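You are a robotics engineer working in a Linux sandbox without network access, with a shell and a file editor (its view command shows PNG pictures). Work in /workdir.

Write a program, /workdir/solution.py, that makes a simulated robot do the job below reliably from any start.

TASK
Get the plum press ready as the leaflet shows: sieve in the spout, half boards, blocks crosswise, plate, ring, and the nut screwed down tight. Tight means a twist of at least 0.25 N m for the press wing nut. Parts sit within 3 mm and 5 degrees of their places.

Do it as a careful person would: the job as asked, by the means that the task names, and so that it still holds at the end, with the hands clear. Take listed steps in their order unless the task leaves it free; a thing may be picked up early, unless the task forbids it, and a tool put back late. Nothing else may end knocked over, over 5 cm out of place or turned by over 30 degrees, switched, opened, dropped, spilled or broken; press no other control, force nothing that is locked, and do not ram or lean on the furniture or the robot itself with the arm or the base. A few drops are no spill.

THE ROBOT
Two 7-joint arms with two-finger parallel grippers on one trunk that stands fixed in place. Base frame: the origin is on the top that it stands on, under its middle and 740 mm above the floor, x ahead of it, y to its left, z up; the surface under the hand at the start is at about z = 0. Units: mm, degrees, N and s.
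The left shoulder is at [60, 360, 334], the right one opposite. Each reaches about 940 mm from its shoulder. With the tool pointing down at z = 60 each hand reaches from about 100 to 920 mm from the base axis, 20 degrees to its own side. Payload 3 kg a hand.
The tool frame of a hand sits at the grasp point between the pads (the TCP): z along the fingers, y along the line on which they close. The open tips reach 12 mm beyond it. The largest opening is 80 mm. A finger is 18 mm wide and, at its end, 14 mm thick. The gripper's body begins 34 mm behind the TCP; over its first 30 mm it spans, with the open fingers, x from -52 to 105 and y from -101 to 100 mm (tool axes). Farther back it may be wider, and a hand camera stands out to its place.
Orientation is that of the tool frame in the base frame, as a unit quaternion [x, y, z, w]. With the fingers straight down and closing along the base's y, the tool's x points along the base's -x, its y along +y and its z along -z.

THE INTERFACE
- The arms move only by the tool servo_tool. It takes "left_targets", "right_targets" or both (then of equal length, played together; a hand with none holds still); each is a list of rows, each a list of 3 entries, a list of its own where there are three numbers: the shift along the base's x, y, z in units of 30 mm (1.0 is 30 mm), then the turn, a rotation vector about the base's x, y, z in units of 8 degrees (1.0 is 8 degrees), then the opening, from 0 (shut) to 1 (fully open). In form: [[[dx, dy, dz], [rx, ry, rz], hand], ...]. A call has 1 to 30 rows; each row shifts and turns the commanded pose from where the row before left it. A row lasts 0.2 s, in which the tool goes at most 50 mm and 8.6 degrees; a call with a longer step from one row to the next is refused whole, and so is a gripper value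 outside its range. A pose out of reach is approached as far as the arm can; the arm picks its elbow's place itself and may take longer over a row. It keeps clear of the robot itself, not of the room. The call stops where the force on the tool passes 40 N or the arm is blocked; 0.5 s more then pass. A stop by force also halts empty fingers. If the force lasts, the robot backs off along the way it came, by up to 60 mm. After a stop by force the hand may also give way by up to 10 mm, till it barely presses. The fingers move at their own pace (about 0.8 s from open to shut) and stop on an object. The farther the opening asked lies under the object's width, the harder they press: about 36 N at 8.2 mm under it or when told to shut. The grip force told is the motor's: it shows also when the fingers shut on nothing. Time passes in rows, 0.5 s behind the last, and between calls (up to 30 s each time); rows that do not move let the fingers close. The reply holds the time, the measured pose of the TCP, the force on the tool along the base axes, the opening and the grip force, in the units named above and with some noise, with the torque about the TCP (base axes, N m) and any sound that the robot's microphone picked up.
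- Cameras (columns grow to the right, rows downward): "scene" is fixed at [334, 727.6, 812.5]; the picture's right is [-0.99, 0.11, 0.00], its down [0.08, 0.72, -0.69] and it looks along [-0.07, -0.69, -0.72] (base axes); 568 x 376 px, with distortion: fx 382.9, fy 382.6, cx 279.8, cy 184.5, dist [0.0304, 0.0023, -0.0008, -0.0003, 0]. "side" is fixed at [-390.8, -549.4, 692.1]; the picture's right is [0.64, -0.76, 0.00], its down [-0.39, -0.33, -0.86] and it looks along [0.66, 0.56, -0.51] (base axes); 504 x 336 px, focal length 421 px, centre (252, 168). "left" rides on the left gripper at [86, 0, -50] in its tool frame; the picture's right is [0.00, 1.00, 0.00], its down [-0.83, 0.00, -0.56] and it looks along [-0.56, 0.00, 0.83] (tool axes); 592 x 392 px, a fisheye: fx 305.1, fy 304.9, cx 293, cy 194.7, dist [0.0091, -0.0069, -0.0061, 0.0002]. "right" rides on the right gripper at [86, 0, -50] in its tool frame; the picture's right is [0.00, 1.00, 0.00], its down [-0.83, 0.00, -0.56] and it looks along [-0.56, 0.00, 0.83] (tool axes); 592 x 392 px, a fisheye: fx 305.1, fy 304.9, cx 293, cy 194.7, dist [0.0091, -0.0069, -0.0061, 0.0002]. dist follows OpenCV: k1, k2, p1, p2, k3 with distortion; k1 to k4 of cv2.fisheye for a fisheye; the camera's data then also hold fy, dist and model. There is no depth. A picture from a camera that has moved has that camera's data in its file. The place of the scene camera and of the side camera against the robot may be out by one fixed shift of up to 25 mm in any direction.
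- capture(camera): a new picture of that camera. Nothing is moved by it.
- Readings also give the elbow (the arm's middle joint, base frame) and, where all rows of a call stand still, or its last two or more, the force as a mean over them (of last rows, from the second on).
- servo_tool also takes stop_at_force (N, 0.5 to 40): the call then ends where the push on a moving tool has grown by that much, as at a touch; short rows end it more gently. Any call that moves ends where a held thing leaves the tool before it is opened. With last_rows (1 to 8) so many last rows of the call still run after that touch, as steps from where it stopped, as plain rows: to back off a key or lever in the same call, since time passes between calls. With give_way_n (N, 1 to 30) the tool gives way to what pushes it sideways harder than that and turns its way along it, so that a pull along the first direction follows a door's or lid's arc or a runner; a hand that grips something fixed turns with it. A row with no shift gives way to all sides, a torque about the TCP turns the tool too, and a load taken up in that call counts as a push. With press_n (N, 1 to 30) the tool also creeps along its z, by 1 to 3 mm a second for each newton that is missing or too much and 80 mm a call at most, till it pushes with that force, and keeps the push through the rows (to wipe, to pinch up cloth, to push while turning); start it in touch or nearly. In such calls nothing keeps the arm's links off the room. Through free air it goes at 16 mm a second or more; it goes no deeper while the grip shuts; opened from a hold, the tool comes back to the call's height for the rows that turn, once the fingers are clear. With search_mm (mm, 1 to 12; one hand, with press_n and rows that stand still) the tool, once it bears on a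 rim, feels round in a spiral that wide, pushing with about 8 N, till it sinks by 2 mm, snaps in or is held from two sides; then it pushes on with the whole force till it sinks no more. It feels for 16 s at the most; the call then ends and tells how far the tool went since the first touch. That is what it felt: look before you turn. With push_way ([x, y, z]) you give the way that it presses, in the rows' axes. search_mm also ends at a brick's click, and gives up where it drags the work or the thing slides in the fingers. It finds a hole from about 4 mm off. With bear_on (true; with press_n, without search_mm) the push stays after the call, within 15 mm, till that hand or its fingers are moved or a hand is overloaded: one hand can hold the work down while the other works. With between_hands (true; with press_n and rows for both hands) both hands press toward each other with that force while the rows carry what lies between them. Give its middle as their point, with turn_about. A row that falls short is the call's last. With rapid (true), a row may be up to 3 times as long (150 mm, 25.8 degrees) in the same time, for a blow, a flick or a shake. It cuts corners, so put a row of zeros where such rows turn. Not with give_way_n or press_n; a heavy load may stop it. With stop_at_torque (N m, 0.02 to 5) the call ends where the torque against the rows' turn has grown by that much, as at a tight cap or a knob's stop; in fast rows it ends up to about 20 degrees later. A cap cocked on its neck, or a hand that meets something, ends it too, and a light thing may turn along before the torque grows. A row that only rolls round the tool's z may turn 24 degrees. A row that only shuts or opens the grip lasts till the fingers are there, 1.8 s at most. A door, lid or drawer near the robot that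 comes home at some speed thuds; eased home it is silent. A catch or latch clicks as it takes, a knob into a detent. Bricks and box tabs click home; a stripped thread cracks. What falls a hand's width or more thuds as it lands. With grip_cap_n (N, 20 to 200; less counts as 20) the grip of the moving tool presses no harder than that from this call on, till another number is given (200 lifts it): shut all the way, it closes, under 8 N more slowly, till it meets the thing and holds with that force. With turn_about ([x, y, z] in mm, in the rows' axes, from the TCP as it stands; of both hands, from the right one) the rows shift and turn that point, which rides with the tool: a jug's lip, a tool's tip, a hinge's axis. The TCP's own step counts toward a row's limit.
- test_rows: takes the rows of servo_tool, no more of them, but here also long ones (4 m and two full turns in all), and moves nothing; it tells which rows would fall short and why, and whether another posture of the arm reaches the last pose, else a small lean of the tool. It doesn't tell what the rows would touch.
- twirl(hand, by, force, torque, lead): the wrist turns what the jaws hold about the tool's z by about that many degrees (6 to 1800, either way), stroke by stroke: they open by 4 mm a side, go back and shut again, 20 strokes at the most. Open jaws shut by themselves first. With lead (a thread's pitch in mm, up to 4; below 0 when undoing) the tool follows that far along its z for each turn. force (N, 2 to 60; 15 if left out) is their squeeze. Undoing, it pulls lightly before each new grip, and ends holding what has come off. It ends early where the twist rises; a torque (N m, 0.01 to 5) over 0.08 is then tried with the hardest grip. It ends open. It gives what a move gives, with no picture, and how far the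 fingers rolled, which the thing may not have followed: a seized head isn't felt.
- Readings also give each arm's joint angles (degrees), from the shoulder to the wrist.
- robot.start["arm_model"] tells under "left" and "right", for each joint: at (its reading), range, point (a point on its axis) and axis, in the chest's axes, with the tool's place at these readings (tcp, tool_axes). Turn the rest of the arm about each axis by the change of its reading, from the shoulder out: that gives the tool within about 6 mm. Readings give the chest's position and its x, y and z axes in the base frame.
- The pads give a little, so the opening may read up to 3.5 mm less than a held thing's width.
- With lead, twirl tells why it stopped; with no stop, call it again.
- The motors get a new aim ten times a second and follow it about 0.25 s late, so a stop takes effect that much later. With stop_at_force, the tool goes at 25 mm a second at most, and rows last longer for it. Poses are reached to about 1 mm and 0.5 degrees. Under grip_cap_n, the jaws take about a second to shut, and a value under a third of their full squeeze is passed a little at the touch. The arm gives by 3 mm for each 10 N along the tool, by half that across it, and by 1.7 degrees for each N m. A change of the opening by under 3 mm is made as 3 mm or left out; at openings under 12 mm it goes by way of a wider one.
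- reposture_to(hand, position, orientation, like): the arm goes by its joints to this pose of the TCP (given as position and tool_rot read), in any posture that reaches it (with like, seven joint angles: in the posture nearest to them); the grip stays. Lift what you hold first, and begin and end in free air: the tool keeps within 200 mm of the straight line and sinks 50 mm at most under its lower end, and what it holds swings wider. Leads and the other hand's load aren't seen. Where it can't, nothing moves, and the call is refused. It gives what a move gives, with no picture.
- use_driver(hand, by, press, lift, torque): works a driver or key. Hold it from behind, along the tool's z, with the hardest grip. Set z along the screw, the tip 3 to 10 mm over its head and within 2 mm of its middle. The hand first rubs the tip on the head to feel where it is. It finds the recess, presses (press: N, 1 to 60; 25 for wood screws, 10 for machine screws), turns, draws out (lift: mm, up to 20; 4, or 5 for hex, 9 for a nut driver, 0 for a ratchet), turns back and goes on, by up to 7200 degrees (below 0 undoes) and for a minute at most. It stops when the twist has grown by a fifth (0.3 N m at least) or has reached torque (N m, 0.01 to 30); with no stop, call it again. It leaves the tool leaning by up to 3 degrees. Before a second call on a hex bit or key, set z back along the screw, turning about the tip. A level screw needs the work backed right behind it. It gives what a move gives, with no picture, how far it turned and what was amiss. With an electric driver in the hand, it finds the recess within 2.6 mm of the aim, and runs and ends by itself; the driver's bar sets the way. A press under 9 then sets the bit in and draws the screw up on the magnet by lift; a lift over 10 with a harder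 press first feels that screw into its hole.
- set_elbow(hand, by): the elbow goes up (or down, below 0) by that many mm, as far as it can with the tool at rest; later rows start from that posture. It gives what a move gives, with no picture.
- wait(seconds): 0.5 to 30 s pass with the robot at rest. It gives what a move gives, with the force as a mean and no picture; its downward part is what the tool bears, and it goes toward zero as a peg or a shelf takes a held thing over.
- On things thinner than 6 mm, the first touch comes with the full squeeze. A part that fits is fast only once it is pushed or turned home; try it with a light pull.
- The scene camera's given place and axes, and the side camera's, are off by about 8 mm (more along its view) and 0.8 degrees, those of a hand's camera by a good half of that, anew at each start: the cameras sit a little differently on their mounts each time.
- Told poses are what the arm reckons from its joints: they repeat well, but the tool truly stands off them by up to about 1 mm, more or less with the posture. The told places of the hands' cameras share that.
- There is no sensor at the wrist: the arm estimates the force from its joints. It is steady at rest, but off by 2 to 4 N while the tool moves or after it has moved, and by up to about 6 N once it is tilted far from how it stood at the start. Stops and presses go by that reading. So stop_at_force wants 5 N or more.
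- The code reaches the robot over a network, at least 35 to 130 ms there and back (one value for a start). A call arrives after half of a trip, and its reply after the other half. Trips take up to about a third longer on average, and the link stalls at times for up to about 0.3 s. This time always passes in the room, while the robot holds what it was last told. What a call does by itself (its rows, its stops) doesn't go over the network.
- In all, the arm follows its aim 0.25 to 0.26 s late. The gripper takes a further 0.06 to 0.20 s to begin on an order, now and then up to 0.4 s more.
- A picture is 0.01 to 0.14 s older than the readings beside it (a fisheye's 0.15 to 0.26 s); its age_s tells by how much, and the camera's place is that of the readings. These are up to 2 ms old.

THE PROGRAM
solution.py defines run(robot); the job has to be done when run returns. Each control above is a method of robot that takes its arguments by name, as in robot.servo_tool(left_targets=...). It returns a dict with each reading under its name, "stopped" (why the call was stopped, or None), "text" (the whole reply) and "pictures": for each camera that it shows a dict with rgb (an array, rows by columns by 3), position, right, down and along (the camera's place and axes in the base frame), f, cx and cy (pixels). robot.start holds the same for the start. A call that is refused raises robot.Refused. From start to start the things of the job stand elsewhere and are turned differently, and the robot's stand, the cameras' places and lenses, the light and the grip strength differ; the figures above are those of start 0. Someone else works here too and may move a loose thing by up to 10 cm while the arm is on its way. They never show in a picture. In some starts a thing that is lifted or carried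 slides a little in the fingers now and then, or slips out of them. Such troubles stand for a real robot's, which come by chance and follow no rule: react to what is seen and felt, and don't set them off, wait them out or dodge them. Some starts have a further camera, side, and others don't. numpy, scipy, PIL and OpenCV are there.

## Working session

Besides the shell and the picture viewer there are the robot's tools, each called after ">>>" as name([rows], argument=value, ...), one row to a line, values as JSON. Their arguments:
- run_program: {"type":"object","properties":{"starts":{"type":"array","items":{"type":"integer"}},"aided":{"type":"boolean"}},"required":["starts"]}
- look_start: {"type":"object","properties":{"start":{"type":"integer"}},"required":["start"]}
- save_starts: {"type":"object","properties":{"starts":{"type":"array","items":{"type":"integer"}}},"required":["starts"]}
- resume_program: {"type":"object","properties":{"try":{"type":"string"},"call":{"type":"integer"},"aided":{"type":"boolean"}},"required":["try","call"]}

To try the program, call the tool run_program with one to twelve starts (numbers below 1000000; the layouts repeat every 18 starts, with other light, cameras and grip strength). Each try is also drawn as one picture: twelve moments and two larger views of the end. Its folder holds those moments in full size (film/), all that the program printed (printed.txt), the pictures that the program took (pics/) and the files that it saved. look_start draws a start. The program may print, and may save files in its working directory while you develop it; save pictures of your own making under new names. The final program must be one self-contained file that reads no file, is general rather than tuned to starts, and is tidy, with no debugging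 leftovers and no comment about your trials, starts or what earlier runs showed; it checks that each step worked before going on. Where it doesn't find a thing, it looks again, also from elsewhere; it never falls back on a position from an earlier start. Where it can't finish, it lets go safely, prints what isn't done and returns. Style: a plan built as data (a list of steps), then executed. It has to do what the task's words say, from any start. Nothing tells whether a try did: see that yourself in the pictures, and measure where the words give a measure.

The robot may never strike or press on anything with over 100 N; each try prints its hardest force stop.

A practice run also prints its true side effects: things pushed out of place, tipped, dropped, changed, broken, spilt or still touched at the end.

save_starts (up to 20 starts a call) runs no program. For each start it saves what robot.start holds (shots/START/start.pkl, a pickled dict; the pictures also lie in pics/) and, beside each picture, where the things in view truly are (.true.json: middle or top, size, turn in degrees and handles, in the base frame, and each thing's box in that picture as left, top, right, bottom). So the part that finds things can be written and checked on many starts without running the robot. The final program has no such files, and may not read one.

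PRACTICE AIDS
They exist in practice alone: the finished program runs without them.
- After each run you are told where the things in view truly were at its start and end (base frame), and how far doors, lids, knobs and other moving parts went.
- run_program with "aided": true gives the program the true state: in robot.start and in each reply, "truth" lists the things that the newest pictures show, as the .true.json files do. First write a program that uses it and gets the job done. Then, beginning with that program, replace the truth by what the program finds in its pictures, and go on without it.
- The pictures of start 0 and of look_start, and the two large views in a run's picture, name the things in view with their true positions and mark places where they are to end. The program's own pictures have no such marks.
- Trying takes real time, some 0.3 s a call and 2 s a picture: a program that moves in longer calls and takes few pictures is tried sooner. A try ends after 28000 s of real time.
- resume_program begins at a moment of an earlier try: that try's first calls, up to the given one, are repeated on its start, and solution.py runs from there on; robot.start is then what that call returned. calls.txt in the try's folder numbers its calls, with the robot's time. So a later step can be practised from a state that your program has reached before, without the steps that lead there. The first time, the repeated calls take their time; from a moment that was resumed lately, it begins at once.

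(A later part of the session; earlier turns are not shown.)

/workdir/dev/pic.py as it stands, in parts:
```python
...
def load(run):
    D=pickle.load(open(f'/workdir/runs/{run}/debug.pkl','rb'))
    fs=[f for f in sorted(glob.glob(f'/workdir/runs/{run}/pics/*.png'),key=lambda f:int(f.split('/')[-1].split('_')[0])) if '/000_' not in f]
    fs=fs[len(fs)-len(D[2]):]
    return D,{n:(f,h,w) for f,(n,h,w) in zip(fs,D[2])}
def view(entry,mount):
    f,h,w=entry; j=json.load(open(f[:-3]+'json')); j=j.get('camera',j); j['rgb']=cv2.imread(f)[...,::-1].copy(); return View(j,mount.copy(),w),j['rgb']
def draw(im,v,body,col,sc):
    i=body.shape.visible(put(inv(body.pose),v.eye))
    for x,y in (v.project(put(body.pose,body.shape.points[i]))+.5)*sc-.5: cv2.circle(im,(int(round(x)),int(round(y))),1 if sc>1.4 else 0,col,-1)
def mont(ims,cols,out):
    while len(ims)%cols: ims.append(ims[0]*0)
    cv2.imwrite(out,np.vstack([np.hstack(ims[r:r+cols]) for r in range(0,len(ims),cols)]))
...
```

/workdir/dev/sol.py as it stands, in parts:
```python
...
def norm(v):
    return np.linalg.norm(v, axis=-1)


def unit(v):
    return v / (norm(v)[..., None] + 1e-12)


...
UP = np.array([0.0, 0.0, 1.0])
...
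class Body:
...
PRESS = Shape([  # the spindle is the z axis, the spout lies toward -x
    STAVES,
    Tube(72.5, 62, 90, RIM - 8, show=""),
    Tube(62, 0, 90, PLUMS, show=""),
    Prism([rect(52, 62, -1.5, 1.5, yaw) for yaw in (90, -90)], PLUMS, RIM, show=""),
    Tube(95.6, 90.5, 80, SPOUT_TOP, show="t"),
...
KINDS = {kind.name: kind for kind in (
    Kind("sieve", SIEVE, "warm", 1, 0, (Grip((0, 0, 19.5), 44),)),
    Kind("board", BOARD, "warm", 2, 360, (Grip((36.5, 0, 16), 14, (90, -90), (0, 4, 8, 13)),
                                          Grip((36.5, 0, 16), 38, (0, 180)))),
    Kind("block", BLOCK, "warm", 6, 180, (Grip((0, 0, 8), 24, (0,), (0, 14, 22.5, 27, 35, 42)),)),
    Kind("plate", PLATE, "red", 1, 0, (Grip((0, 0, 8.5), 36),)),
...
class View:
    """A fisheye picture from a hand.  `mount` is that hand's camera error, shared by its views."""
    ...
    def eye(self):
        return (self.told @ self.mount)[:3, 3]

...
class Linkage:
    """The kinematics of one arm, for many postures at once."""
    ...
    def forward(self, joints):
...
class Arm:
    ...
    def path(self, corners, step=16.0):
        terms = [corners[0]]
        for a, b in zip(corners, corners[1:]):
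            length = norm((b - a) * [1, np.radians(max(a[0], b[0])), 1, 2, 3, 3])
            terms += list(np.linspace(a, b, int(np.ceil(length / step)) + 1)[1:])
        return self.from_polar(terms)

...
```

```bash
cd /workdir && f(){ grep -B$3 -A$4 "$2" runs/019_start$1/debug.txt | grep -v "NOT REACHED\|STOPPED\|fit press" | sed 's/stopped in row.*/STOP/' | cut -c1-150; echo; }; f 5 "did not go in" 24 12; f 5 "has slid" 14 1; f 6 "not caught" 10 1; f 13 "did not go in" 16 0
```

```text
[103 141]   slide right err [ 0.1 -0.   1.2 -0.  -0.   0.1] F [ 0.8 -0.2  2.7] w 12.5 STOP
[104 143]   jaws 20.5 -> 20.5 F [0.7 0.2 2.4]
[105 144] SETBACK Setback('the board has to be taken another way')
[105 144] STEP far half board
[108 151]   jaws 51.0 -> 50.5 F [-2.5 -2.4  2.7]
[108 151]   travel right [364.  -9.  76.  10.  45.  -0.] err [-0.   0.4  1.   0.   0.3  0.1] q [ 58.  51. -63. 128.  33.  82. -37.]
[108 151]   REACH right [364.  -9.  31.  10.  45.  -0.] opening 51.0
[110 152]    fit board  0.94 moved [-0.5 -0.4 -0.1 -0.  -0.   1.2] at [ 379.9 -420.6    0. ]  pic 110
[112 155]   slide right err [ 0.1  0.1 -0.   0.2  0.1  0.2] F [-1.9 -1.8  4. ] w 50.5 None
[113 157]   jaws 0 -> 36.9 F [-2.  -1.5  4.3]
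[116 159]    fit board in hand 0.94 moved [ 0.3  0.7 -0.3  0.8 -0.7 -0.2] at [ 380.2 -419.9   44.3]  pic 116
[118 165]   travel right [488.  48. 325. -48.  46.  -1.] err [-0.3  0.4  0.4 -0.2 -0.1  0.1] q [ 96.  31. -72. 102.  43. 115.  16.]
[120 166]    fit board in hand 0.96 moved [-0.   0.1 -0.1  0.2  0.   0. ] at [350.1   0.2 294.7]  pic 120
[121 171]   slide right err [-0.5 -1.3  0.2 -0.  -0.   0.1] F [-1.4 -2.3  3.5] w 36.9 None
[123 172]    fit board in hand 0.79 moved [ 0.3  0.1  0.1  0.  -0.2  0. ] at [349.9  -0.1 184.4]  pic 123
[124 174]   slide right err [ 0.9 -0.2  0.4 -0.2  0.3 -0.3] F [-2.  -1.9  3.6] w 36.9 None
[126 175]    fit board in hand 0.83 moved [ 0.3  0.2  0.3  0.6 -1.5 -0.1] at [351.2   1.1 184.7]  pic 126
[128 178]   slide right err [-0.3  0.7  3.9  0.  -0.3  0.1] F [-2.4 -1.9  4.8] w 36.9 STOP
[129 180]   slide right err [0.6 0.1 4.  0.2 0.  0.1] F [-2.7 -2.1  4. ] w 36.9 STOP
[130 181] SETBACK Setback('the board did not go in')
[130 181] STEP far half board
[132 185]   travel right [488.  48. 324. -49.  47.  -2.] err [ 0.7 -1.  -0.5 -0.1  0.2 -0.1] q [ 93.  32. -70. 100.  43. 117.  17.]
[134 186]    fit board in hand 0.96 moved [-0.7 -0.2 -0.9 -0.4  1.4  0.1] at [350.2  -1.1 293.4]  pic 134
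[135 187]   slide right err [-0.3  0.5  0.1 -0.  -0.3 -0.3] F [-2.3 -2.2  2.2] w 36.9 None
[137 188]    fit board in hand 0.96 moved [ 0.2  0.2  0.4 -0.1  0.2 -0. ] at [349.9   1.8 295. ]  pic 137
[138 194]   slide right err [-0.1  0.4  0.5 -0.1 -0.   0. ] F [-1.7 -1.5  4. ] w 36.9 None
[140 195]    fit board in hand 0.76 moved [ 0.2 -0.1  0.3  0.2 -0.9  0.1] at [350.3   1.3 184.8]  pic 140
[142 199]   slide right err [ 1.  -0.   3.1  0.1 -0.1  0.1] F [-1.1 -1.8  3.8] w 36.9 STOP

[344 510]    fit block in hand 0.34 moved [-0.1 -2.5 -0.7 -3.7 -0.2  0.1] at [318.2   5.2 298.3]  pic 344
[344 510]    fit block in hand 0.53 moved [ 0.7 -0.2  0.8 -3.6 -0.2  0. ] at [319.1  -6.4 291.9]  pic 344
[344 510]    fit block in hand 0.16 moved [ 0.4 -3.4  0.3 -1.7 -0.  -0.3] at [318.9   3.4 314.5]  pic 344
[344 510]    fit block in hand 0.27 moved [ 1.6  3.   6.4  7.2 -0.6 -1.4] at [319.9  -9.8 286.6]  pic 344
[345 511]   slide left err [-0.6 -0.6  0.3 -0.3 -0.1 -0.1] F [-2.9 -0.4 -1. ] w 23.6 None
[347 512]    fit block in hand 0.67 moved [ 0.7  0.4 -0.2 -4.5  0.3  0.6] at [318.5  -0.5 294.8]  pic 347
[347 512]    fit block in hand 0.41 moved [-1.5 -1.6  0.6  2.9 -0.7  1.5] at [316.4   0.7 304.1]  pic 347
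[347 512]    fit block in hand 0.38 moved [ 0.7  0.2  0.1  1.8 -0.5 -0.9] at [318.7  -5.5 287.6]  pic 347
[347 512]    fit block in hand 0.44 moved [ 1.5 -3.4  0.1 -0.4  0.4 -0.1] at [319.3   2.3 299.6]  pic 347
[347 512]    fit block in hand 0.52 moved [ 0.   3.  -0.3  0.3  0.1 -0.1] at [318.   -4.5 290.2]  pic 347
[347 512]    fit block in hand 0.29 moved [ 2.9 -1.8 -2.8 -3.7  1.7 -2.3] at [320.7   1.8 310.2]  pic 347
[347 512]    fit block in hand 0.29 moved [ 1.5  4.6  5.2  3.4 -0.9 -1.2] at [319.5  -8.  285.8]  pic 347
[347 512] SETBACK Setback('the block has slid in the fingers')
[347 512] STEP layer 2, block 2

[158 223]   ERROR block [0.4 0.2] [-0.3 -0.2 -0.1]
[158 223] STEP layer 1, block 2
[161 233]   jaws 37.0 -> 37.4 F [-0.3  0.3 -0.7]
[161 233]   travel left [201.   5.  68. -10.  38.   0.] err [-0.1  0.2 -0.4 -0.1 -0.3  0.2] q [-10.   3.   8. 165.  -6.  49.  -2.]
[161 233]   REACH left [201.   5.  23. -10.  38.   0.] opening 37.0
[163 234]    fit block  0.99 moved [-0.2 -0.  -0.1  0.   0.   0. ] at [237.9 380.2  -0.1]  pic 163
[165 237]   slide left err [ 0.1  0.3  0.1 -0.1 -0.1  0.2] F [ 1.1 -1.2 -0.6] w 37.4 None
[166 239]   jaws 0 -> 0.0 F [ 1.1 -1.1 -0.7]
[167 240]   jaws 37.0 -> 37.0 F [ 1.  -1.2 -0.7]
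[168 242] SETBACK Setback('the block was not caught')
[168 242] STEP layer 1, block 2

[353 560]   slide right err [-0.4 -0.4 -0.2 -0.5 -0.2 -0.2] F [ 1.6 -1.2  0.3] w 49.0 None
[354 561]   jaws 0 -> 35.5 F [ 2.  -1.6  0.4]
[357 564]    fit plate in hand 0.92 moved [-0.2  0.7  0.2  0.7 -0.1 -0.1] at [ 223.8 -363.5   44.7]  pic 357
[359 569]   travel right [430.  47. 317.  12.  52.  -1.] err [-0.3 -0.1 -0.3 -0.  -0.1 -0. ] q [ 13.  19.  43. 103. -14. 116.   1.]
[361 570]    fit plate in hand 0.88 moved [ 0.4  0.4 -0.2 -0.2  0.   0. ] at [351.6 -49.3 294.3]  pic 361
[363 575]   slide right err [-0.7 -0.3 21.3 -0.2 -0.  -0.1] F [-1.9 -5.7 -7.3] w 35.5 STOP
[364 576]   slide right err [-0.4 -0.6 19.7 -0.3 -0.  -0. ] F [-2.5 -4.2 -5.8] w 35.5 STOP
[365 578]   slide right err [-0.8 -0.2 16.  -0.2 -0.  -0.1] F [-1.5 -5.  -6.9] w 35.5 STOP
[366 579]   slide right err [-0.5 -0.1 10.5  0.   0.2  0.3] F [-1.8 -5.4 -7.7] w 35.5 STOP
[367 580]   slide right err [-0.5 -0.   9.4  0.   0.2  0.3] F [-1.2 -4.3 -7.6] w 35.5 STOP
[368 583] SETBACK Setback('the plate did not go in')
[368 583] STEP plate
[370 584]   travel right [429.  47. 318.  12.  52.  -1.] err [-0.3  1.  -0.2  0.1 -0.2 -0.1] q [ 13.  18.  42. 104. -14. 115.   0.]
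[372 585]    fit plate in hand 0.92 moved [-0.4 -0.6 -0.3 -0.6 -0.1  0. ] at [350.8 -49.6 293.9]  pic 372
[374 590]   slide right err [-0.6 -0.2 18.5  0.3 -0.1 -0.2] F [-1.5 -4.  -7.1] w 35.2 STOP
[375 592]   slide right err [-0.3 -0.4  8.2  0.  -0.2  0.1] F [-0.7 -2.5 -6.5] w 34.8 STOP
[376 594]   slide right err [-0.3  0.   6.9  0.  -0.2  0.1] F [-0.7 -2.4 -7.6] w 34.8 STOP
[377 596] SETBACK Setback('the plate did not go in')
```

```bash
cd /workdir && python - <<'E'
import pickle
D=pickle.load(open('runs/019_start12/debug.pkl','rb'))
for n,t in D[3]:
    if n in (339,344): print(n,[x for x in t if 'block' in str(x)][:3])
E
grep -h "left the tool" runs/012_start[02347]/debug.txt runs/011*/debug.txt | grep STOPPED | cut -c1-60
```

```text
339 [{'name': 'notched block', 'centre': [350.0, -82.0, 223.0], 'size': [104.0, 24.0, 22.0], 'yaw': -180.0, 'tilt': 0, 'foot_top_z': [212.0, 234.0]}, {'name': 'notched block', 'centre': [318.0, -50.0, 206.0], 'size': [104.0, 24.0, 22.0], 'yaw': -90.0, 'tilt': 0, 'foot_top_z': [195.0, 217.0]}, {'name': 'notched block', 'centre': [350.0, -82.0, 189.0], 'size': [104.0, 24.0, 22.0], 'yaw': 0.0, 'tilt': 0, 'foot_top_z': [178.0, 200.0]}]
344 [{'name': 'notched block', 'centre': [350.0, -82.0, 223.0], 'size': [104.0, 24.0, 22.0], 'yaw': -180.0, 'tilt': 0, 'foot_top_z': [212.0, 234.0]}, {'name': 'notched block', 'centre': [318.0, -50.0, 206.0], 'size': [104.0, 24.0, 22.0], 'yaw': -90.0, 'tilt': 0, 'foot_top_z': [195.0, 217.0]}, {'name': 'notched block', 'centre': [350.0, -82.0, 189.0], 'size': [104.0, 24.0, 22.0], 'yaw': 0.0, 'tilt': 0, 'foot_top_z': [178.0, 200.0]}]
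[113 148]   STOPPED servo_tool stopped in row 5 (right hand)
[261 387]   STOPPED servo_tool stopped in row 5 (left hand):
[305 471]   STOPPED servo_tool stopped in row 18 (left hand)
[209 302]   STOPPED servo_tool stopped in row 5 (left hand):
[67 82]   STOPPED servo_tool stopped in row 14 (right hand):
```

```bash
cd /workdir && cat > dev/stats.py <<'E'
# usage: stats.py RUNPREFIX : per step, stops of the last descent and final errors
import sys,glob,re,collections
import numpy as np
S=collections.defaultdict(list); F=collections.defaultdict(list); Q=[]
for f in sorted(glob.glob(f'/workdir/runs/{sys.argv[1]}*/debug.txt')):
    step=None; last=[]; k=f.split('/')[-2].split('start')[1]
    for l in open(f):
        m=re.match(r'\[\d+ \d+\] +(.*)',l); 
        if not m: continue
        t=m.group(1)
        if t.startswith('STEP'): step=t[5:]; last=[]
        elif t.startswith('fit') and 'in hand' in t: last=[]; F[t.split()[1]+' hand'].append(float(t.split()[4]))
        elif t.startswith('fit'): F[t.split()[1]].append(float(t.split()[2]))
        elif t.startswith('slide'): last.append(round(float(re.findall(r'-?\d+\.\d*',t)[2])))
        elif t.startswith('ERROR'): S[step].append(f"{k}:{','.join(map(str,last))}({re.findall(r'[0-9]+\.[0-9]*',t)[0]})")
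for s in S: print(s,' '.join(S[s]))
for s in F: print(s,len(F[s]),np.quantile(F[s],[0,.05,.1,.25,.5,.9]).round(2))
E
python dev/stats.py 019; python - <<'E'
import sys,glob,re; sys.path.insert(0,'/workdir/dev')
from sol import *
import pickle
st=pickle.load(open('/workdir/shots/0/start.pkl','rb'))
L={n:Linkage(st,n) for n in ('left','right')}
for f in sorted(glob.glob('/workdir/runs/019*/debug.txt')):
    out=[]
    for n in L:
        q=np.array([[float(x) for x in re.findall(r'-?\d+\.\d*',l.split(' q ')[1])] for l in open(f) if 'travel '+n in l])
        tcp,_,p,_=L[n].forward(q); sh,el,wr=p[:,1],p[:,3],p[:,4]
        nrm=unit(np.cross(UP,wr-sh)); side=((el-sh)*nrm).sum(1)
        out.append(f'{n} side {side.min():.0f}..{side.max():.0f} zmin {el[:,2].min():.0f} xmin {el[:,0].min():.0f}')
    print(f.split('/')[-2],out)
E
```

```text
sieve in the spout 10:0(0.5) 12:1(0.5) 13:1(0.7) 14:0(0.6) 5:1(0.4) 6:1(0.5) 8:1(0.4) 9:1(0.6)
far half board 10:2(0.9) 12:2(1.3) 13:1(0.7) 14:1(0.4) 5:3,3(1.) 6:0(0.2) 8:2(0.4) 9:1(1.)
near half board 10:1(0.9) 12:1(0.2) 13:2(0.7) 14:2(1.3) 5:1(0.9) 6:1(0.7) 8:1(1.1) 9:1(0.5)
layer 1, block 1 10:2(0.9) 12:1(0.4) 13:1(1.) 14:1(0.5) 5:1(0.4) 6:0(0.4) 8:1(0.4) 9:1(0.3)
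layer 1, block 2 10:1(0.7) 12:1(1.1) 13:1(0.9) 14:1(0.5) 5:1(0.2) 6:2(0.) 8:1(0.4) 9:1(0.8)
layer 2, block 1 10:1(0.4) 12:1(0.8) 13:1(0.9) 14:1(1.6) 5:2(0.4) 6:1(0.5) 8:1(0.6) 9:2(0.6)
layer 2, block 2 10:0(0.6) 12:1(0.8) 13:1(0.6) 14:1(0.8) 5:0(1.2) 6:1(1.) 8:1(1.1) 9:1(0.3)
layer 3, block 1 10:1(0.4) 12:1(0.2) 13:2(0.7) 14:1(1.3) 5:1(0.5) 6:1(0.4) 8:1(0.4) 9:0(0.8)
layer 3, block 2 10:1(0.8) 12:0(2.5) 13:1(0.8) 14:1(1.4) 5:1(0.9) 6:1(0.7) 8:1(0.4) 9:1(0.6)
plate 10:0(0.9) 13:10,7,2(0.8) 14:1(0.7) 5:0(1.) 6:0(1.2) 8:0(1.2) 9:1(0.8)
ring 10:1(0.5) 13:1(0.7) 14:0(1.) 5:1(0.4) 6:0(0.5) 8:0(0.5) 9:0(1.)
nut on the spindle 10:1(0.7) 13:1(1.4) 14:1(0.7) 5:1(0.7) 6:2(1.1) 8:1(0.8) 9:1(0.7)
press 398 [0.45 0.69 0.76 0.86 0.9  0.94]
leaflet 54 [0.01 0.05 0.07 0.14 0.37 0.75]
sieve 18 [0.   0.74 0.88 0.93 0.95 1.  ]
sieve hand 46 [0.8  0.85 0.88 0.92 0.97 1.  ]
board 42 [0.02 0.77 0.79 0.92 0.94 0.97]
board hand 86 [0.15 0.64 0.72 0.83 0.87 0.96]
block 113 [0.17 0.7  0.89 0.93 0.97 1.  ]
block hand 260 [0.03 0.27 0.34 0.46 0.88 0.97]
plate 17 [0.   0.54 0.71 0.8  0.85 0.88]
plate hand 29 [0.76 0.8  0.83 0.88 0.92 0.97]
ring 14 [0.7  0.72 0.73 0.77 0.86 0.97]
ring hand 86 [0.19 0.24 0.3  0.45 0.55 0.7 ]
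nut 94 [0.18 0.2  0.21 0.22 0.25 0.73]
nut hand 112 [0.17 0.26 0.3  0.51 0.63 0.69]
019_start10 ['left side -57..58 zmin 404 xmin -55', 'right side -102..238 zmin 507 xmin -163']
019_start11 ['left side -2..38 zmin 597 xmin -46', 'right side -14..184 zmin 593 xmin -127']
019_start12 ['left side -32..67 zmin 539 xmin -57', 'right side -83..99 zmin 531 xmin -52']
019_start13 ['left side -46..51 zmin 570 xmin -108', 'right side -71..79 zmin 548 xmin -40']
019_start14 ['left side -294..80 zmin 465 xmin -123', 'right side -93..62 zmin 497 xmin -54']
019_start5 ['left side -71..125 zmin 551 xmin -56', 'right side -150..192 zmin 504 xmin -56']
019_start6 ['left side -164..93 zmin 577 xmin -116', 'right side -43..78 zmin 495 xmin -88']
019_start8 ['left side -253..99 zmin 528 xmin -167', 'right side -57..94 zmin 566 xmin -84']
019_start9 ['left side -31..41 zmin 571 xmin -54', 'right side -57..82 zmin 541 xmin -40']
```

```bash
cd /workdir && python dev/pic.py 019_start5 tmp/m.png 3 1 338 344 347 126 140 146; python dev/pic.py 019_start13 tmp/m2.png 3 1 361 372 383; python -c "
import cv2,numpy as np
cv2.imwrite('tmp/m.png',np.vstack([cv2.imread('tmp/m.png'),cv2.imread('tmp/m2.png')]))"; grep "fit press" runs/019_start13/debug.txt | awk -F'[][ ]+' '$2>355 && $2<390' | cut -c1-140
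```

```text
[361 570]    fit press  0.55 moved [-0.2  0.9 -0.   0.   0.  -0.1] at [351.1 -48.7  -0. ]  pic 361
[372 585]    fit press  0.45 moved [-0.2  0.8 -0.   0.   0.  -0. ] at [351.1 -48.8  -0. ]  pic 372
[381 598]    fit press  0.53 moved [-0.8  1.5  0.1  0.   0.  -0. ] at [350.5 -48.1   0.1]  pic 381
[384 600]    fit press  0.45 moved [-1.6  1.8  0.1  0.   0.  -0. ] at [349.7 -47.8   0.1]  pic 384
[387 602]    fit press  0.45 moved [-0.6  1.3  0.   0.   0.   0. ] at [350.7 -48.3   0. ]  pic 387
```

View /workdir/tmp/m.png

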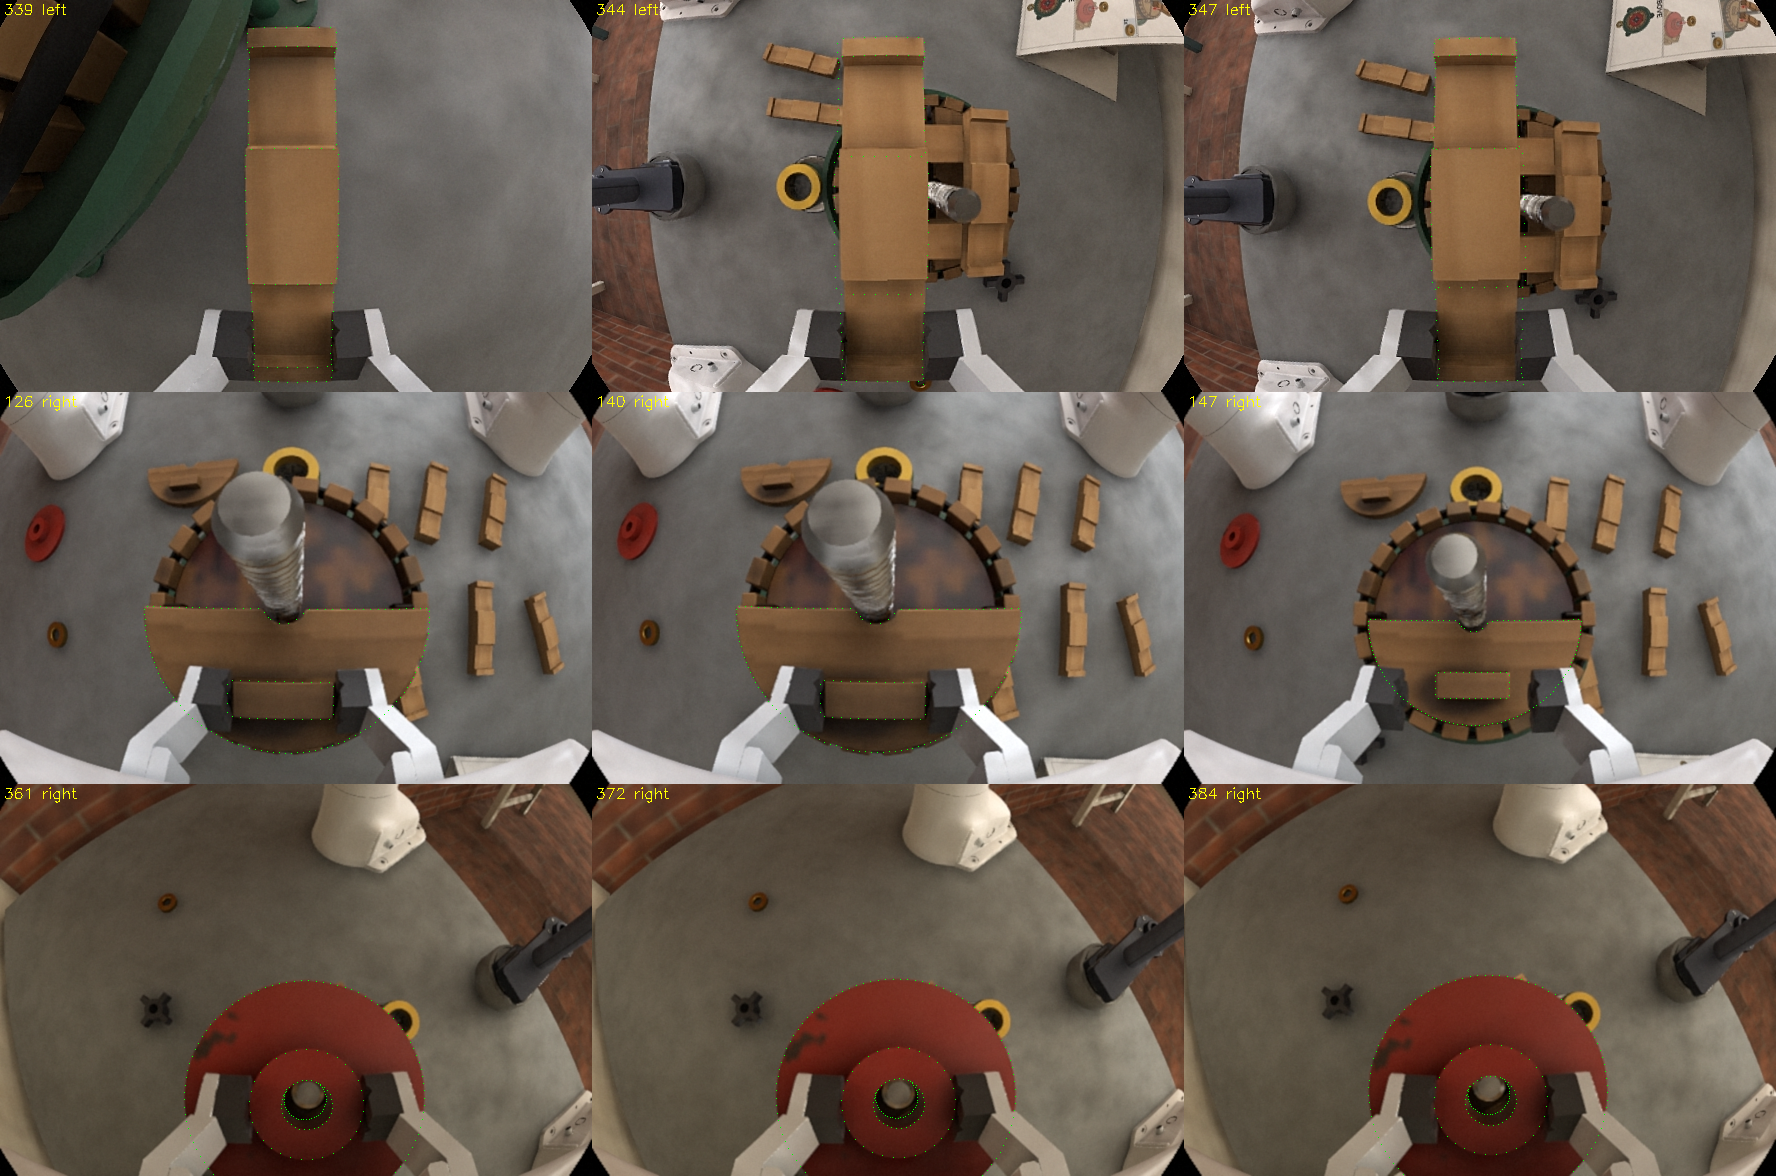

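```bash
cd /workdir && cat > tmp/z1.py <<'E'
import sys; sys.path.insert(0,'/workdir/dev')
from pic import *
ims=[]
for k in (5,6,9,13):
    D,P=load(f'019_start{k}')
    for nm in ('plate','ring','nut'):
        ns=[s[0] for s in D[0] if s[1]==nm and 285<s[3][2,3]<300]
        n=ns[-1]; s=max([s for s in D[0] if s[0]==n and s[1]==nm],key=lambda s:s[4]); pr=[s for s in D[0] if s[0]==n and s[1]=='press'][0]
        v,rgb=view(P[n],s[5]); sc=3
        im=cv2.resize(rgb[...,::-1],None,fx=sc,fy=sc,interpolation=cv2.INTER_CUBIC)
        im=(255*(im/255)**.7).astype(np.uint8)
        draw(im,v,Body(KINDS[nm].shape,s[3]),(0,255,0),sc); draw(im,v,Body(PRESS,pr[3]),(255,255,0),sc)
        im=im[200*sc:392*sc,195*sc:395*sc].copy(); cv2.putText(im,f'{k} {nm} {s[4]:.2f} {pr[4]:.2f}',(3,24),0,.8,(0,255,255),2); ims.append(cv2.resize(im,None,fx=.75,fy=.75,interpolation=cv2.INTER_AREA))
ims=[ims[i+3*j] for i in range(3) for j in range(4)]
mont(ims,4,'tmp/m.png')
E
python tmp/z1.py
```

```text
(no output)
```

View /workdir/tmp/m.png

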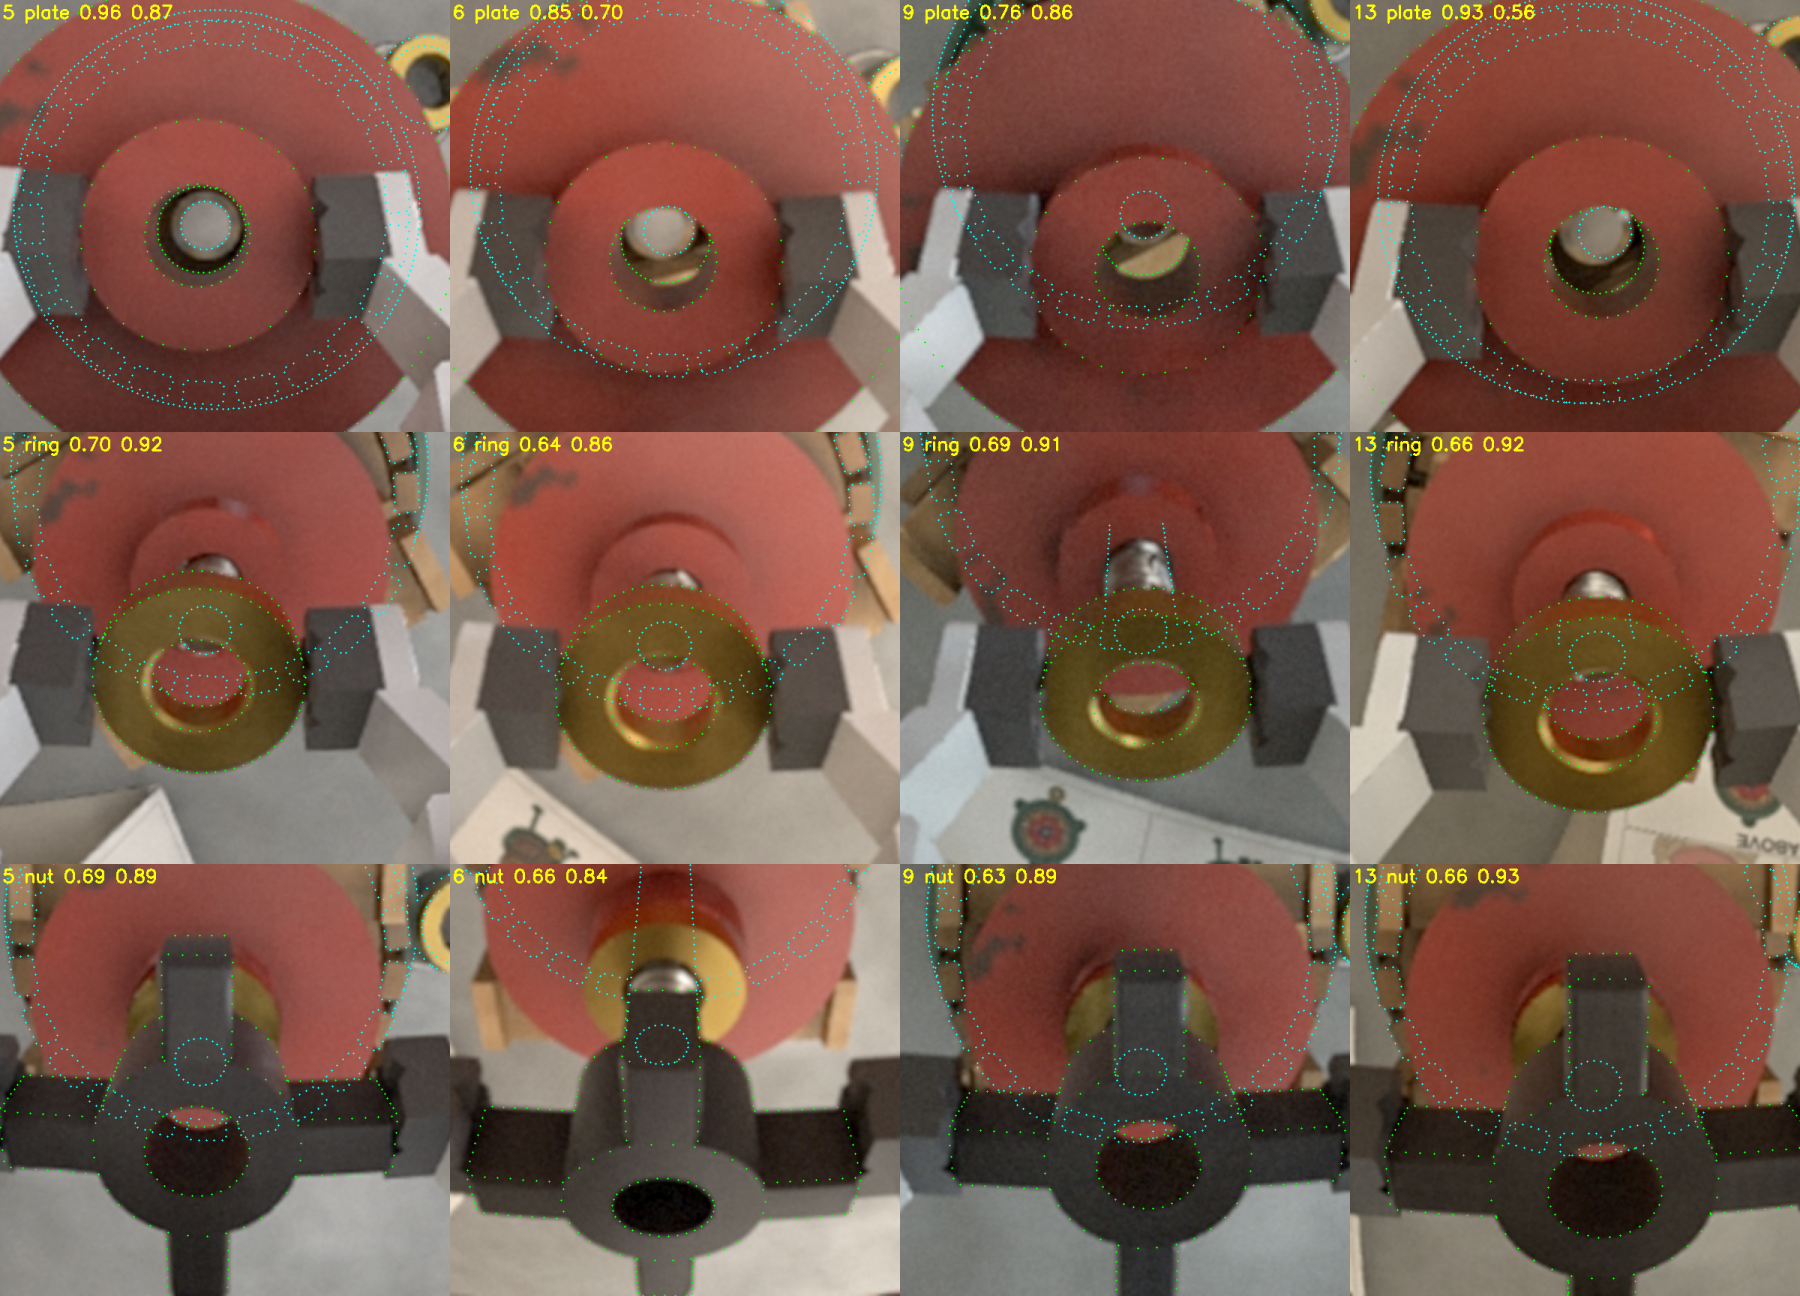

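```bash
cd /workdir && python - <<'E'
import cv2,numpy as np
ims=[]
for k in (6,11):
    for c in ('scene','side','right'):
        import glob
        f=glob.glob(f'shots/{k}/pics/*{c}.png')
        im=cv2.imread(f[0]) if f else np.zeros((376,568,3),np.uint8)
        ims.append(cv2.resize(im,(568,376)))
cv2.imwrite('tmp/m.png',np.vstack([np.hstack(ims[:3]),np.hstack(ims[3:])]))
E
```

```text
(no output)
```

View /workdir/tmp/m.png

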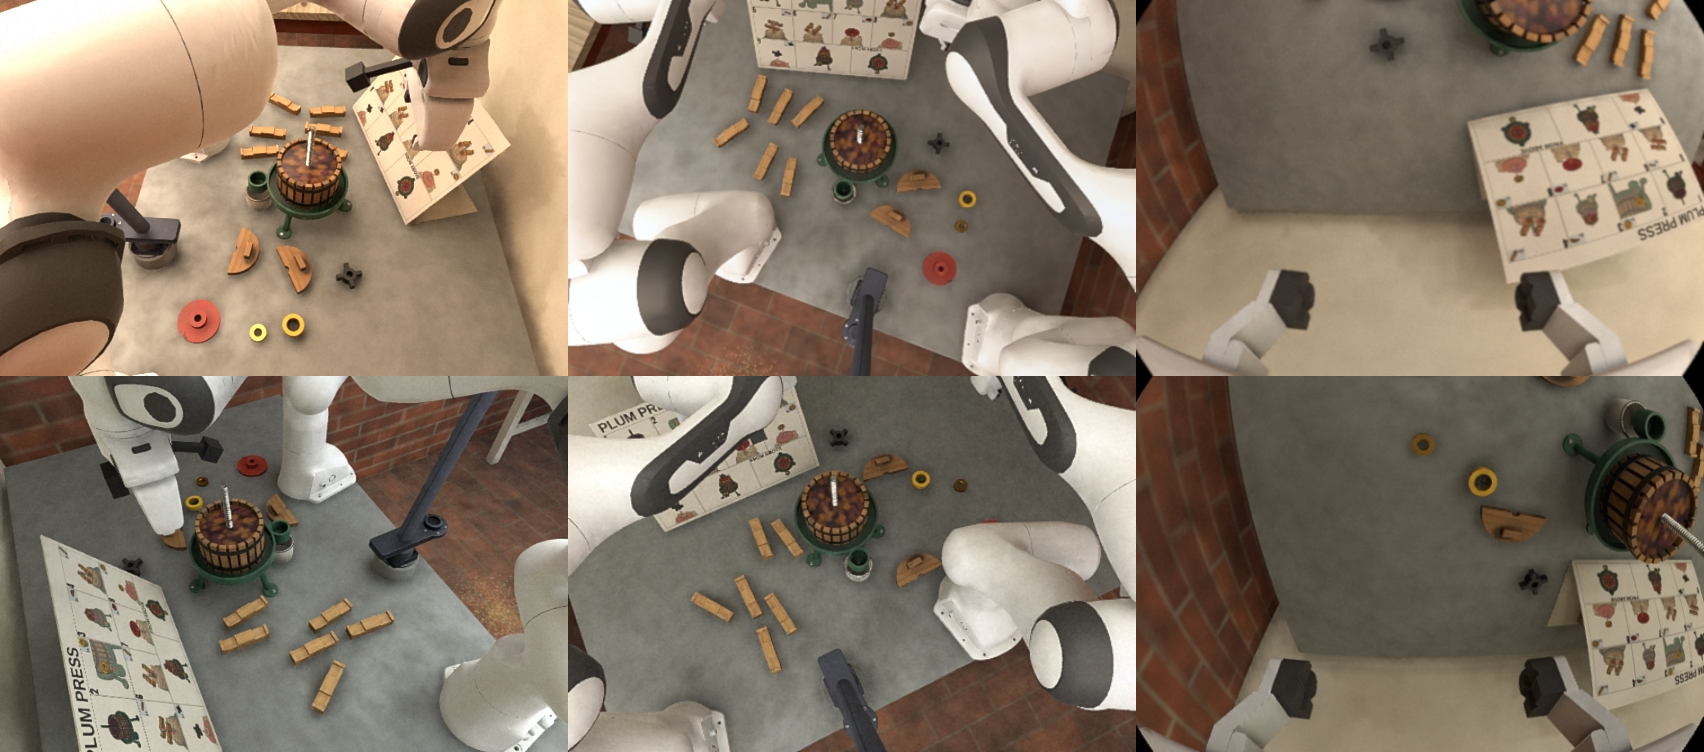

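```bash
cd /workdir && python - <<'E'
import sys,pickle; sys.path.insert(0,'dev')
from sol import *
for k,pxs,py in ((6,[(87.5,195),(4,250),(94,219)],150),(11,[(150,239),(176,291),(330,292)],-150)):
    p=pickle.load(open(f'shots/{k}/start.pkl','rb'))['pictures']['right']; v=View(p,np.eye(4),80)
    for px in pxs:
        d=(np.array(px)-v.centre)/v.focal; a=norm(d); ray=v.told[:3,:3]@np.r_[np.sin(a)*d/a,np.cos(a)]
        print(k,v.eye.round(),'table',(v.eye-ray*v.eye[2]/ray[2]).round(),[ (v.eye+ray*(x-v.eye[0])/ray[0]).round() for x in (760,800,850)])
E
```

```text
6 [400.   5. 515.] table [ 750. -492.    0.] [array([ 760., -506.,  -15.]), array([ 800., -562.,  -74.]), array([ 850., -633., -147.])]
6 [400.   5. 515.] table [  997. -1073.     0.] [array([ 760., -645.,  205.]), array([ 800., -717.,  170.]), array([ 850., -808.,  127.])]
6 [400.   5. 515.] table [ 824. -504.    0.] [array([ 760., -427.,   78.]), array([ 800., -475.,   29.]), array([ 850., -534.,  -31.])]
11 [ 236. -495.  447.] table [ 658. -805.    0.] [array([ 760., -880., -109.]), array([ 800., -909., -151.]), array([ 850., -946., -204.])]
11 [ 236. -495.  447.] table [ 837. -791.    0.] [array([ 760., -753.,   57.]), array([ 800., -773.,   27.]), array([ 850., -798.,  -10.])]
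11 [ 236. -495.  447.] table [ 822. -407.    0.] [array([ 760., -416.,   47.]), array([ 800., -410.,   17.]), array([ 850., -402.,  -21.])]
```

```bash
cd /workdir && python - <<'E'
import glob,re,numpy as np
for f in sorted(glob.glob('runs/019*/debug.txt'))+sorted(glob.glob('runs/012*/debug.txt')):
    out=[]
    for n in ('left','right'):
        q=np.array([[float(x) for x in re.findall(r'-?\d+\.\d*',l.split(' q ')[1])] for l in open(f) if 'travel '+n in l])
        out.append(n[0]+':'+''.join(str(min(9,int(abs(x)/20))) for x in q[:,2]))
    print(f.split('/')[1],*out, sum('NOT REACHED' in l for l in open(f)))
E
grep -h "NOT REACHED" runs/019*/debug.txt | sed 's/.*row [0-9]*: //; s/;.*//' | sort | uniq -c
```

```text
019_start10 l:0001100010000000000010 r:00110000001000011113021010101000000000000 26
019_start11 l:00001100 r:11110000222222222221 0
019_start12 l:00001000000000000100000000011000111 r:01110000200010101010110 4
019_start13 l:000110000100010101001001022222222222 r:0011000011101010000222011100 3
019_start14 l:000110000000000001466576725766666666666 r:00011000100020120011111010 0
019_start5 l:00011000000011000000012000100000000000 r:0011000010123337743010121211011 48
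019_start6 l:10111000210010000010100010000 r:00011000000100101011111120 2
019_start8 l:00011000101322121323331 r:0011000020110011010101000000000000 0
019_start9 l:0001110001000101010 r:001100001110001010000001000000000000 0
012_start0 l:00111000110010001000121100 r:01110000200001001011110110 0
012_start1 l:0011100001000000000000000000 r:00011000101040 6
012_start2 l:0001100001010101202101000010 r:011100002010001001010110 0
012_start3 l:00011100010101110100000001111111 r:001100001110100000000000 4
012_start4 l:0001100000000000000000000000000000000000000000000000000000 r:001100001000000000000000000000000000000000000000000000000000000000000000 0
012_start7 l:000110000000011000122110 r:00010000000000 16
      1 [158 212]   NOT REACHED 1 is at the shoulder)
     82 the arm would meet the other arm
```

```bash
cd /workdir && sed -n 438,450p runs/019_start6/calls.txt | cut -c1-300; grep -n "jaws" runs/019_start6/debug.txt | tail -28 | cut -c1-100 | head -12; cat dev/exp_tight.py | head -30
```

```text
438 664.4 s servo_tool
439 665.5 s wait
440 665.6 s capture
441 668.1 s servo_tool
442 669.4 s servo_tool
443 675.2 s servo_tool
444 676.8 s servo_tool
445 679.0 s servo_tool
446 680.7 s servo_tool
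447 686.1 s servo_tool
448 687.7 s servo_tool
449 689.9 s servo_tool
450 691.6 s servo_tool
357:[438 664]   jaws 71.0 -> 70.8 F [0.8 2.2 1.2]
362:[442 669]   jaws 0 -> 57.8 F [0.3 2.2 1. ]
363:[444 677]   jaws 71.0 -> 70.8 F [ 0.3  1.  -1.1]
364:[446 681]   jaws 0 -> 57.8 F [-0.8  1.1  0.7]
365:[448 688]   jaws 71.0 -> 70.8 F [-0.1  1.  -0.5]
366:[450 692]   jaws 0 -> 57.8 F [-0.3  1.5  0.1]
367:[452 699]   jaws 71.0 -> 70.8 F [0.4 1.2 0.8]
368:[454 703]   jaws 0 -> 57.8 F [-0.6  2.5  1. ]
369:[456 710]   jaws 71.0 -> 70.8 F [1.3 1.  0.3]
370:[458 714]   jaws 0 -> 57.8 F [-0.2  2.4  1.4]
371:[460 721]   jaws 71.0 -> 70.8 F [0.  0.7 0.3]
372:[462 725]   jaws 0 -> 57.8 F [-1.7  1.9  1.3]

def run(robot):
    np.set_printoptions(precision=2, suppress=True, linewidth=200)
    readings = dict(robot.start)
    import pickle
    class R:
        start = dict(robot.start, arm_model=ARM_MODEL)
        def __getattr__(s, n): return getattr(robot, n)
    arm = Arm(R(), readings, "right"); arm.asked = 71.0
    def show(tag):
        print(tag, 't', round(readings['t']), 'z', arm.pose[2, 3].round(1), 'yaw', round(bearing(arm.pose[:, 0]), 1), 'q7', arm.reading('joint angles')[6], 'w', arm.width, 'F', arm.reading('wrist_force'), 'T', arm.reading('torque'), (readings['stopped'] or '')[:90], [l for l in readings['text'].split('\n') if 'hear' in l])
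    def roll(angle, sink, step=24, **o):
        n = int(np.ceil(abs(angle) / step))
        return arm.play([[[0, 0, -sink / n / 30], [0, 0, -angle / n / 8], arm.asked / 80]] * n, **o)
    roll(-90, 0, 22.5); show('back')
    stops = 0
    for k in range(18):
        y0 = bearing(arm.pose[:, 0])
        r = robot.twirl(hand='right', by=180, force=20, torque=0.5, lead=1.75); readings.update(r); arm.asked = arm.width
        print(k, round(r['t']), arm.pose[2, 3].round(1), arm.pose[:2, 3].round(1), round(wrap(y0 - bearing(arm.pose[:, 0]), 170)), r['fingers rolled'], r['strokes'], arm.width, r['stopped'])
        if r['stopped']:
            stops += 1
            if stops == 3: break
            roll(-90, 0, 22.5)
        else: roll(-180, 0, 22.5)
```

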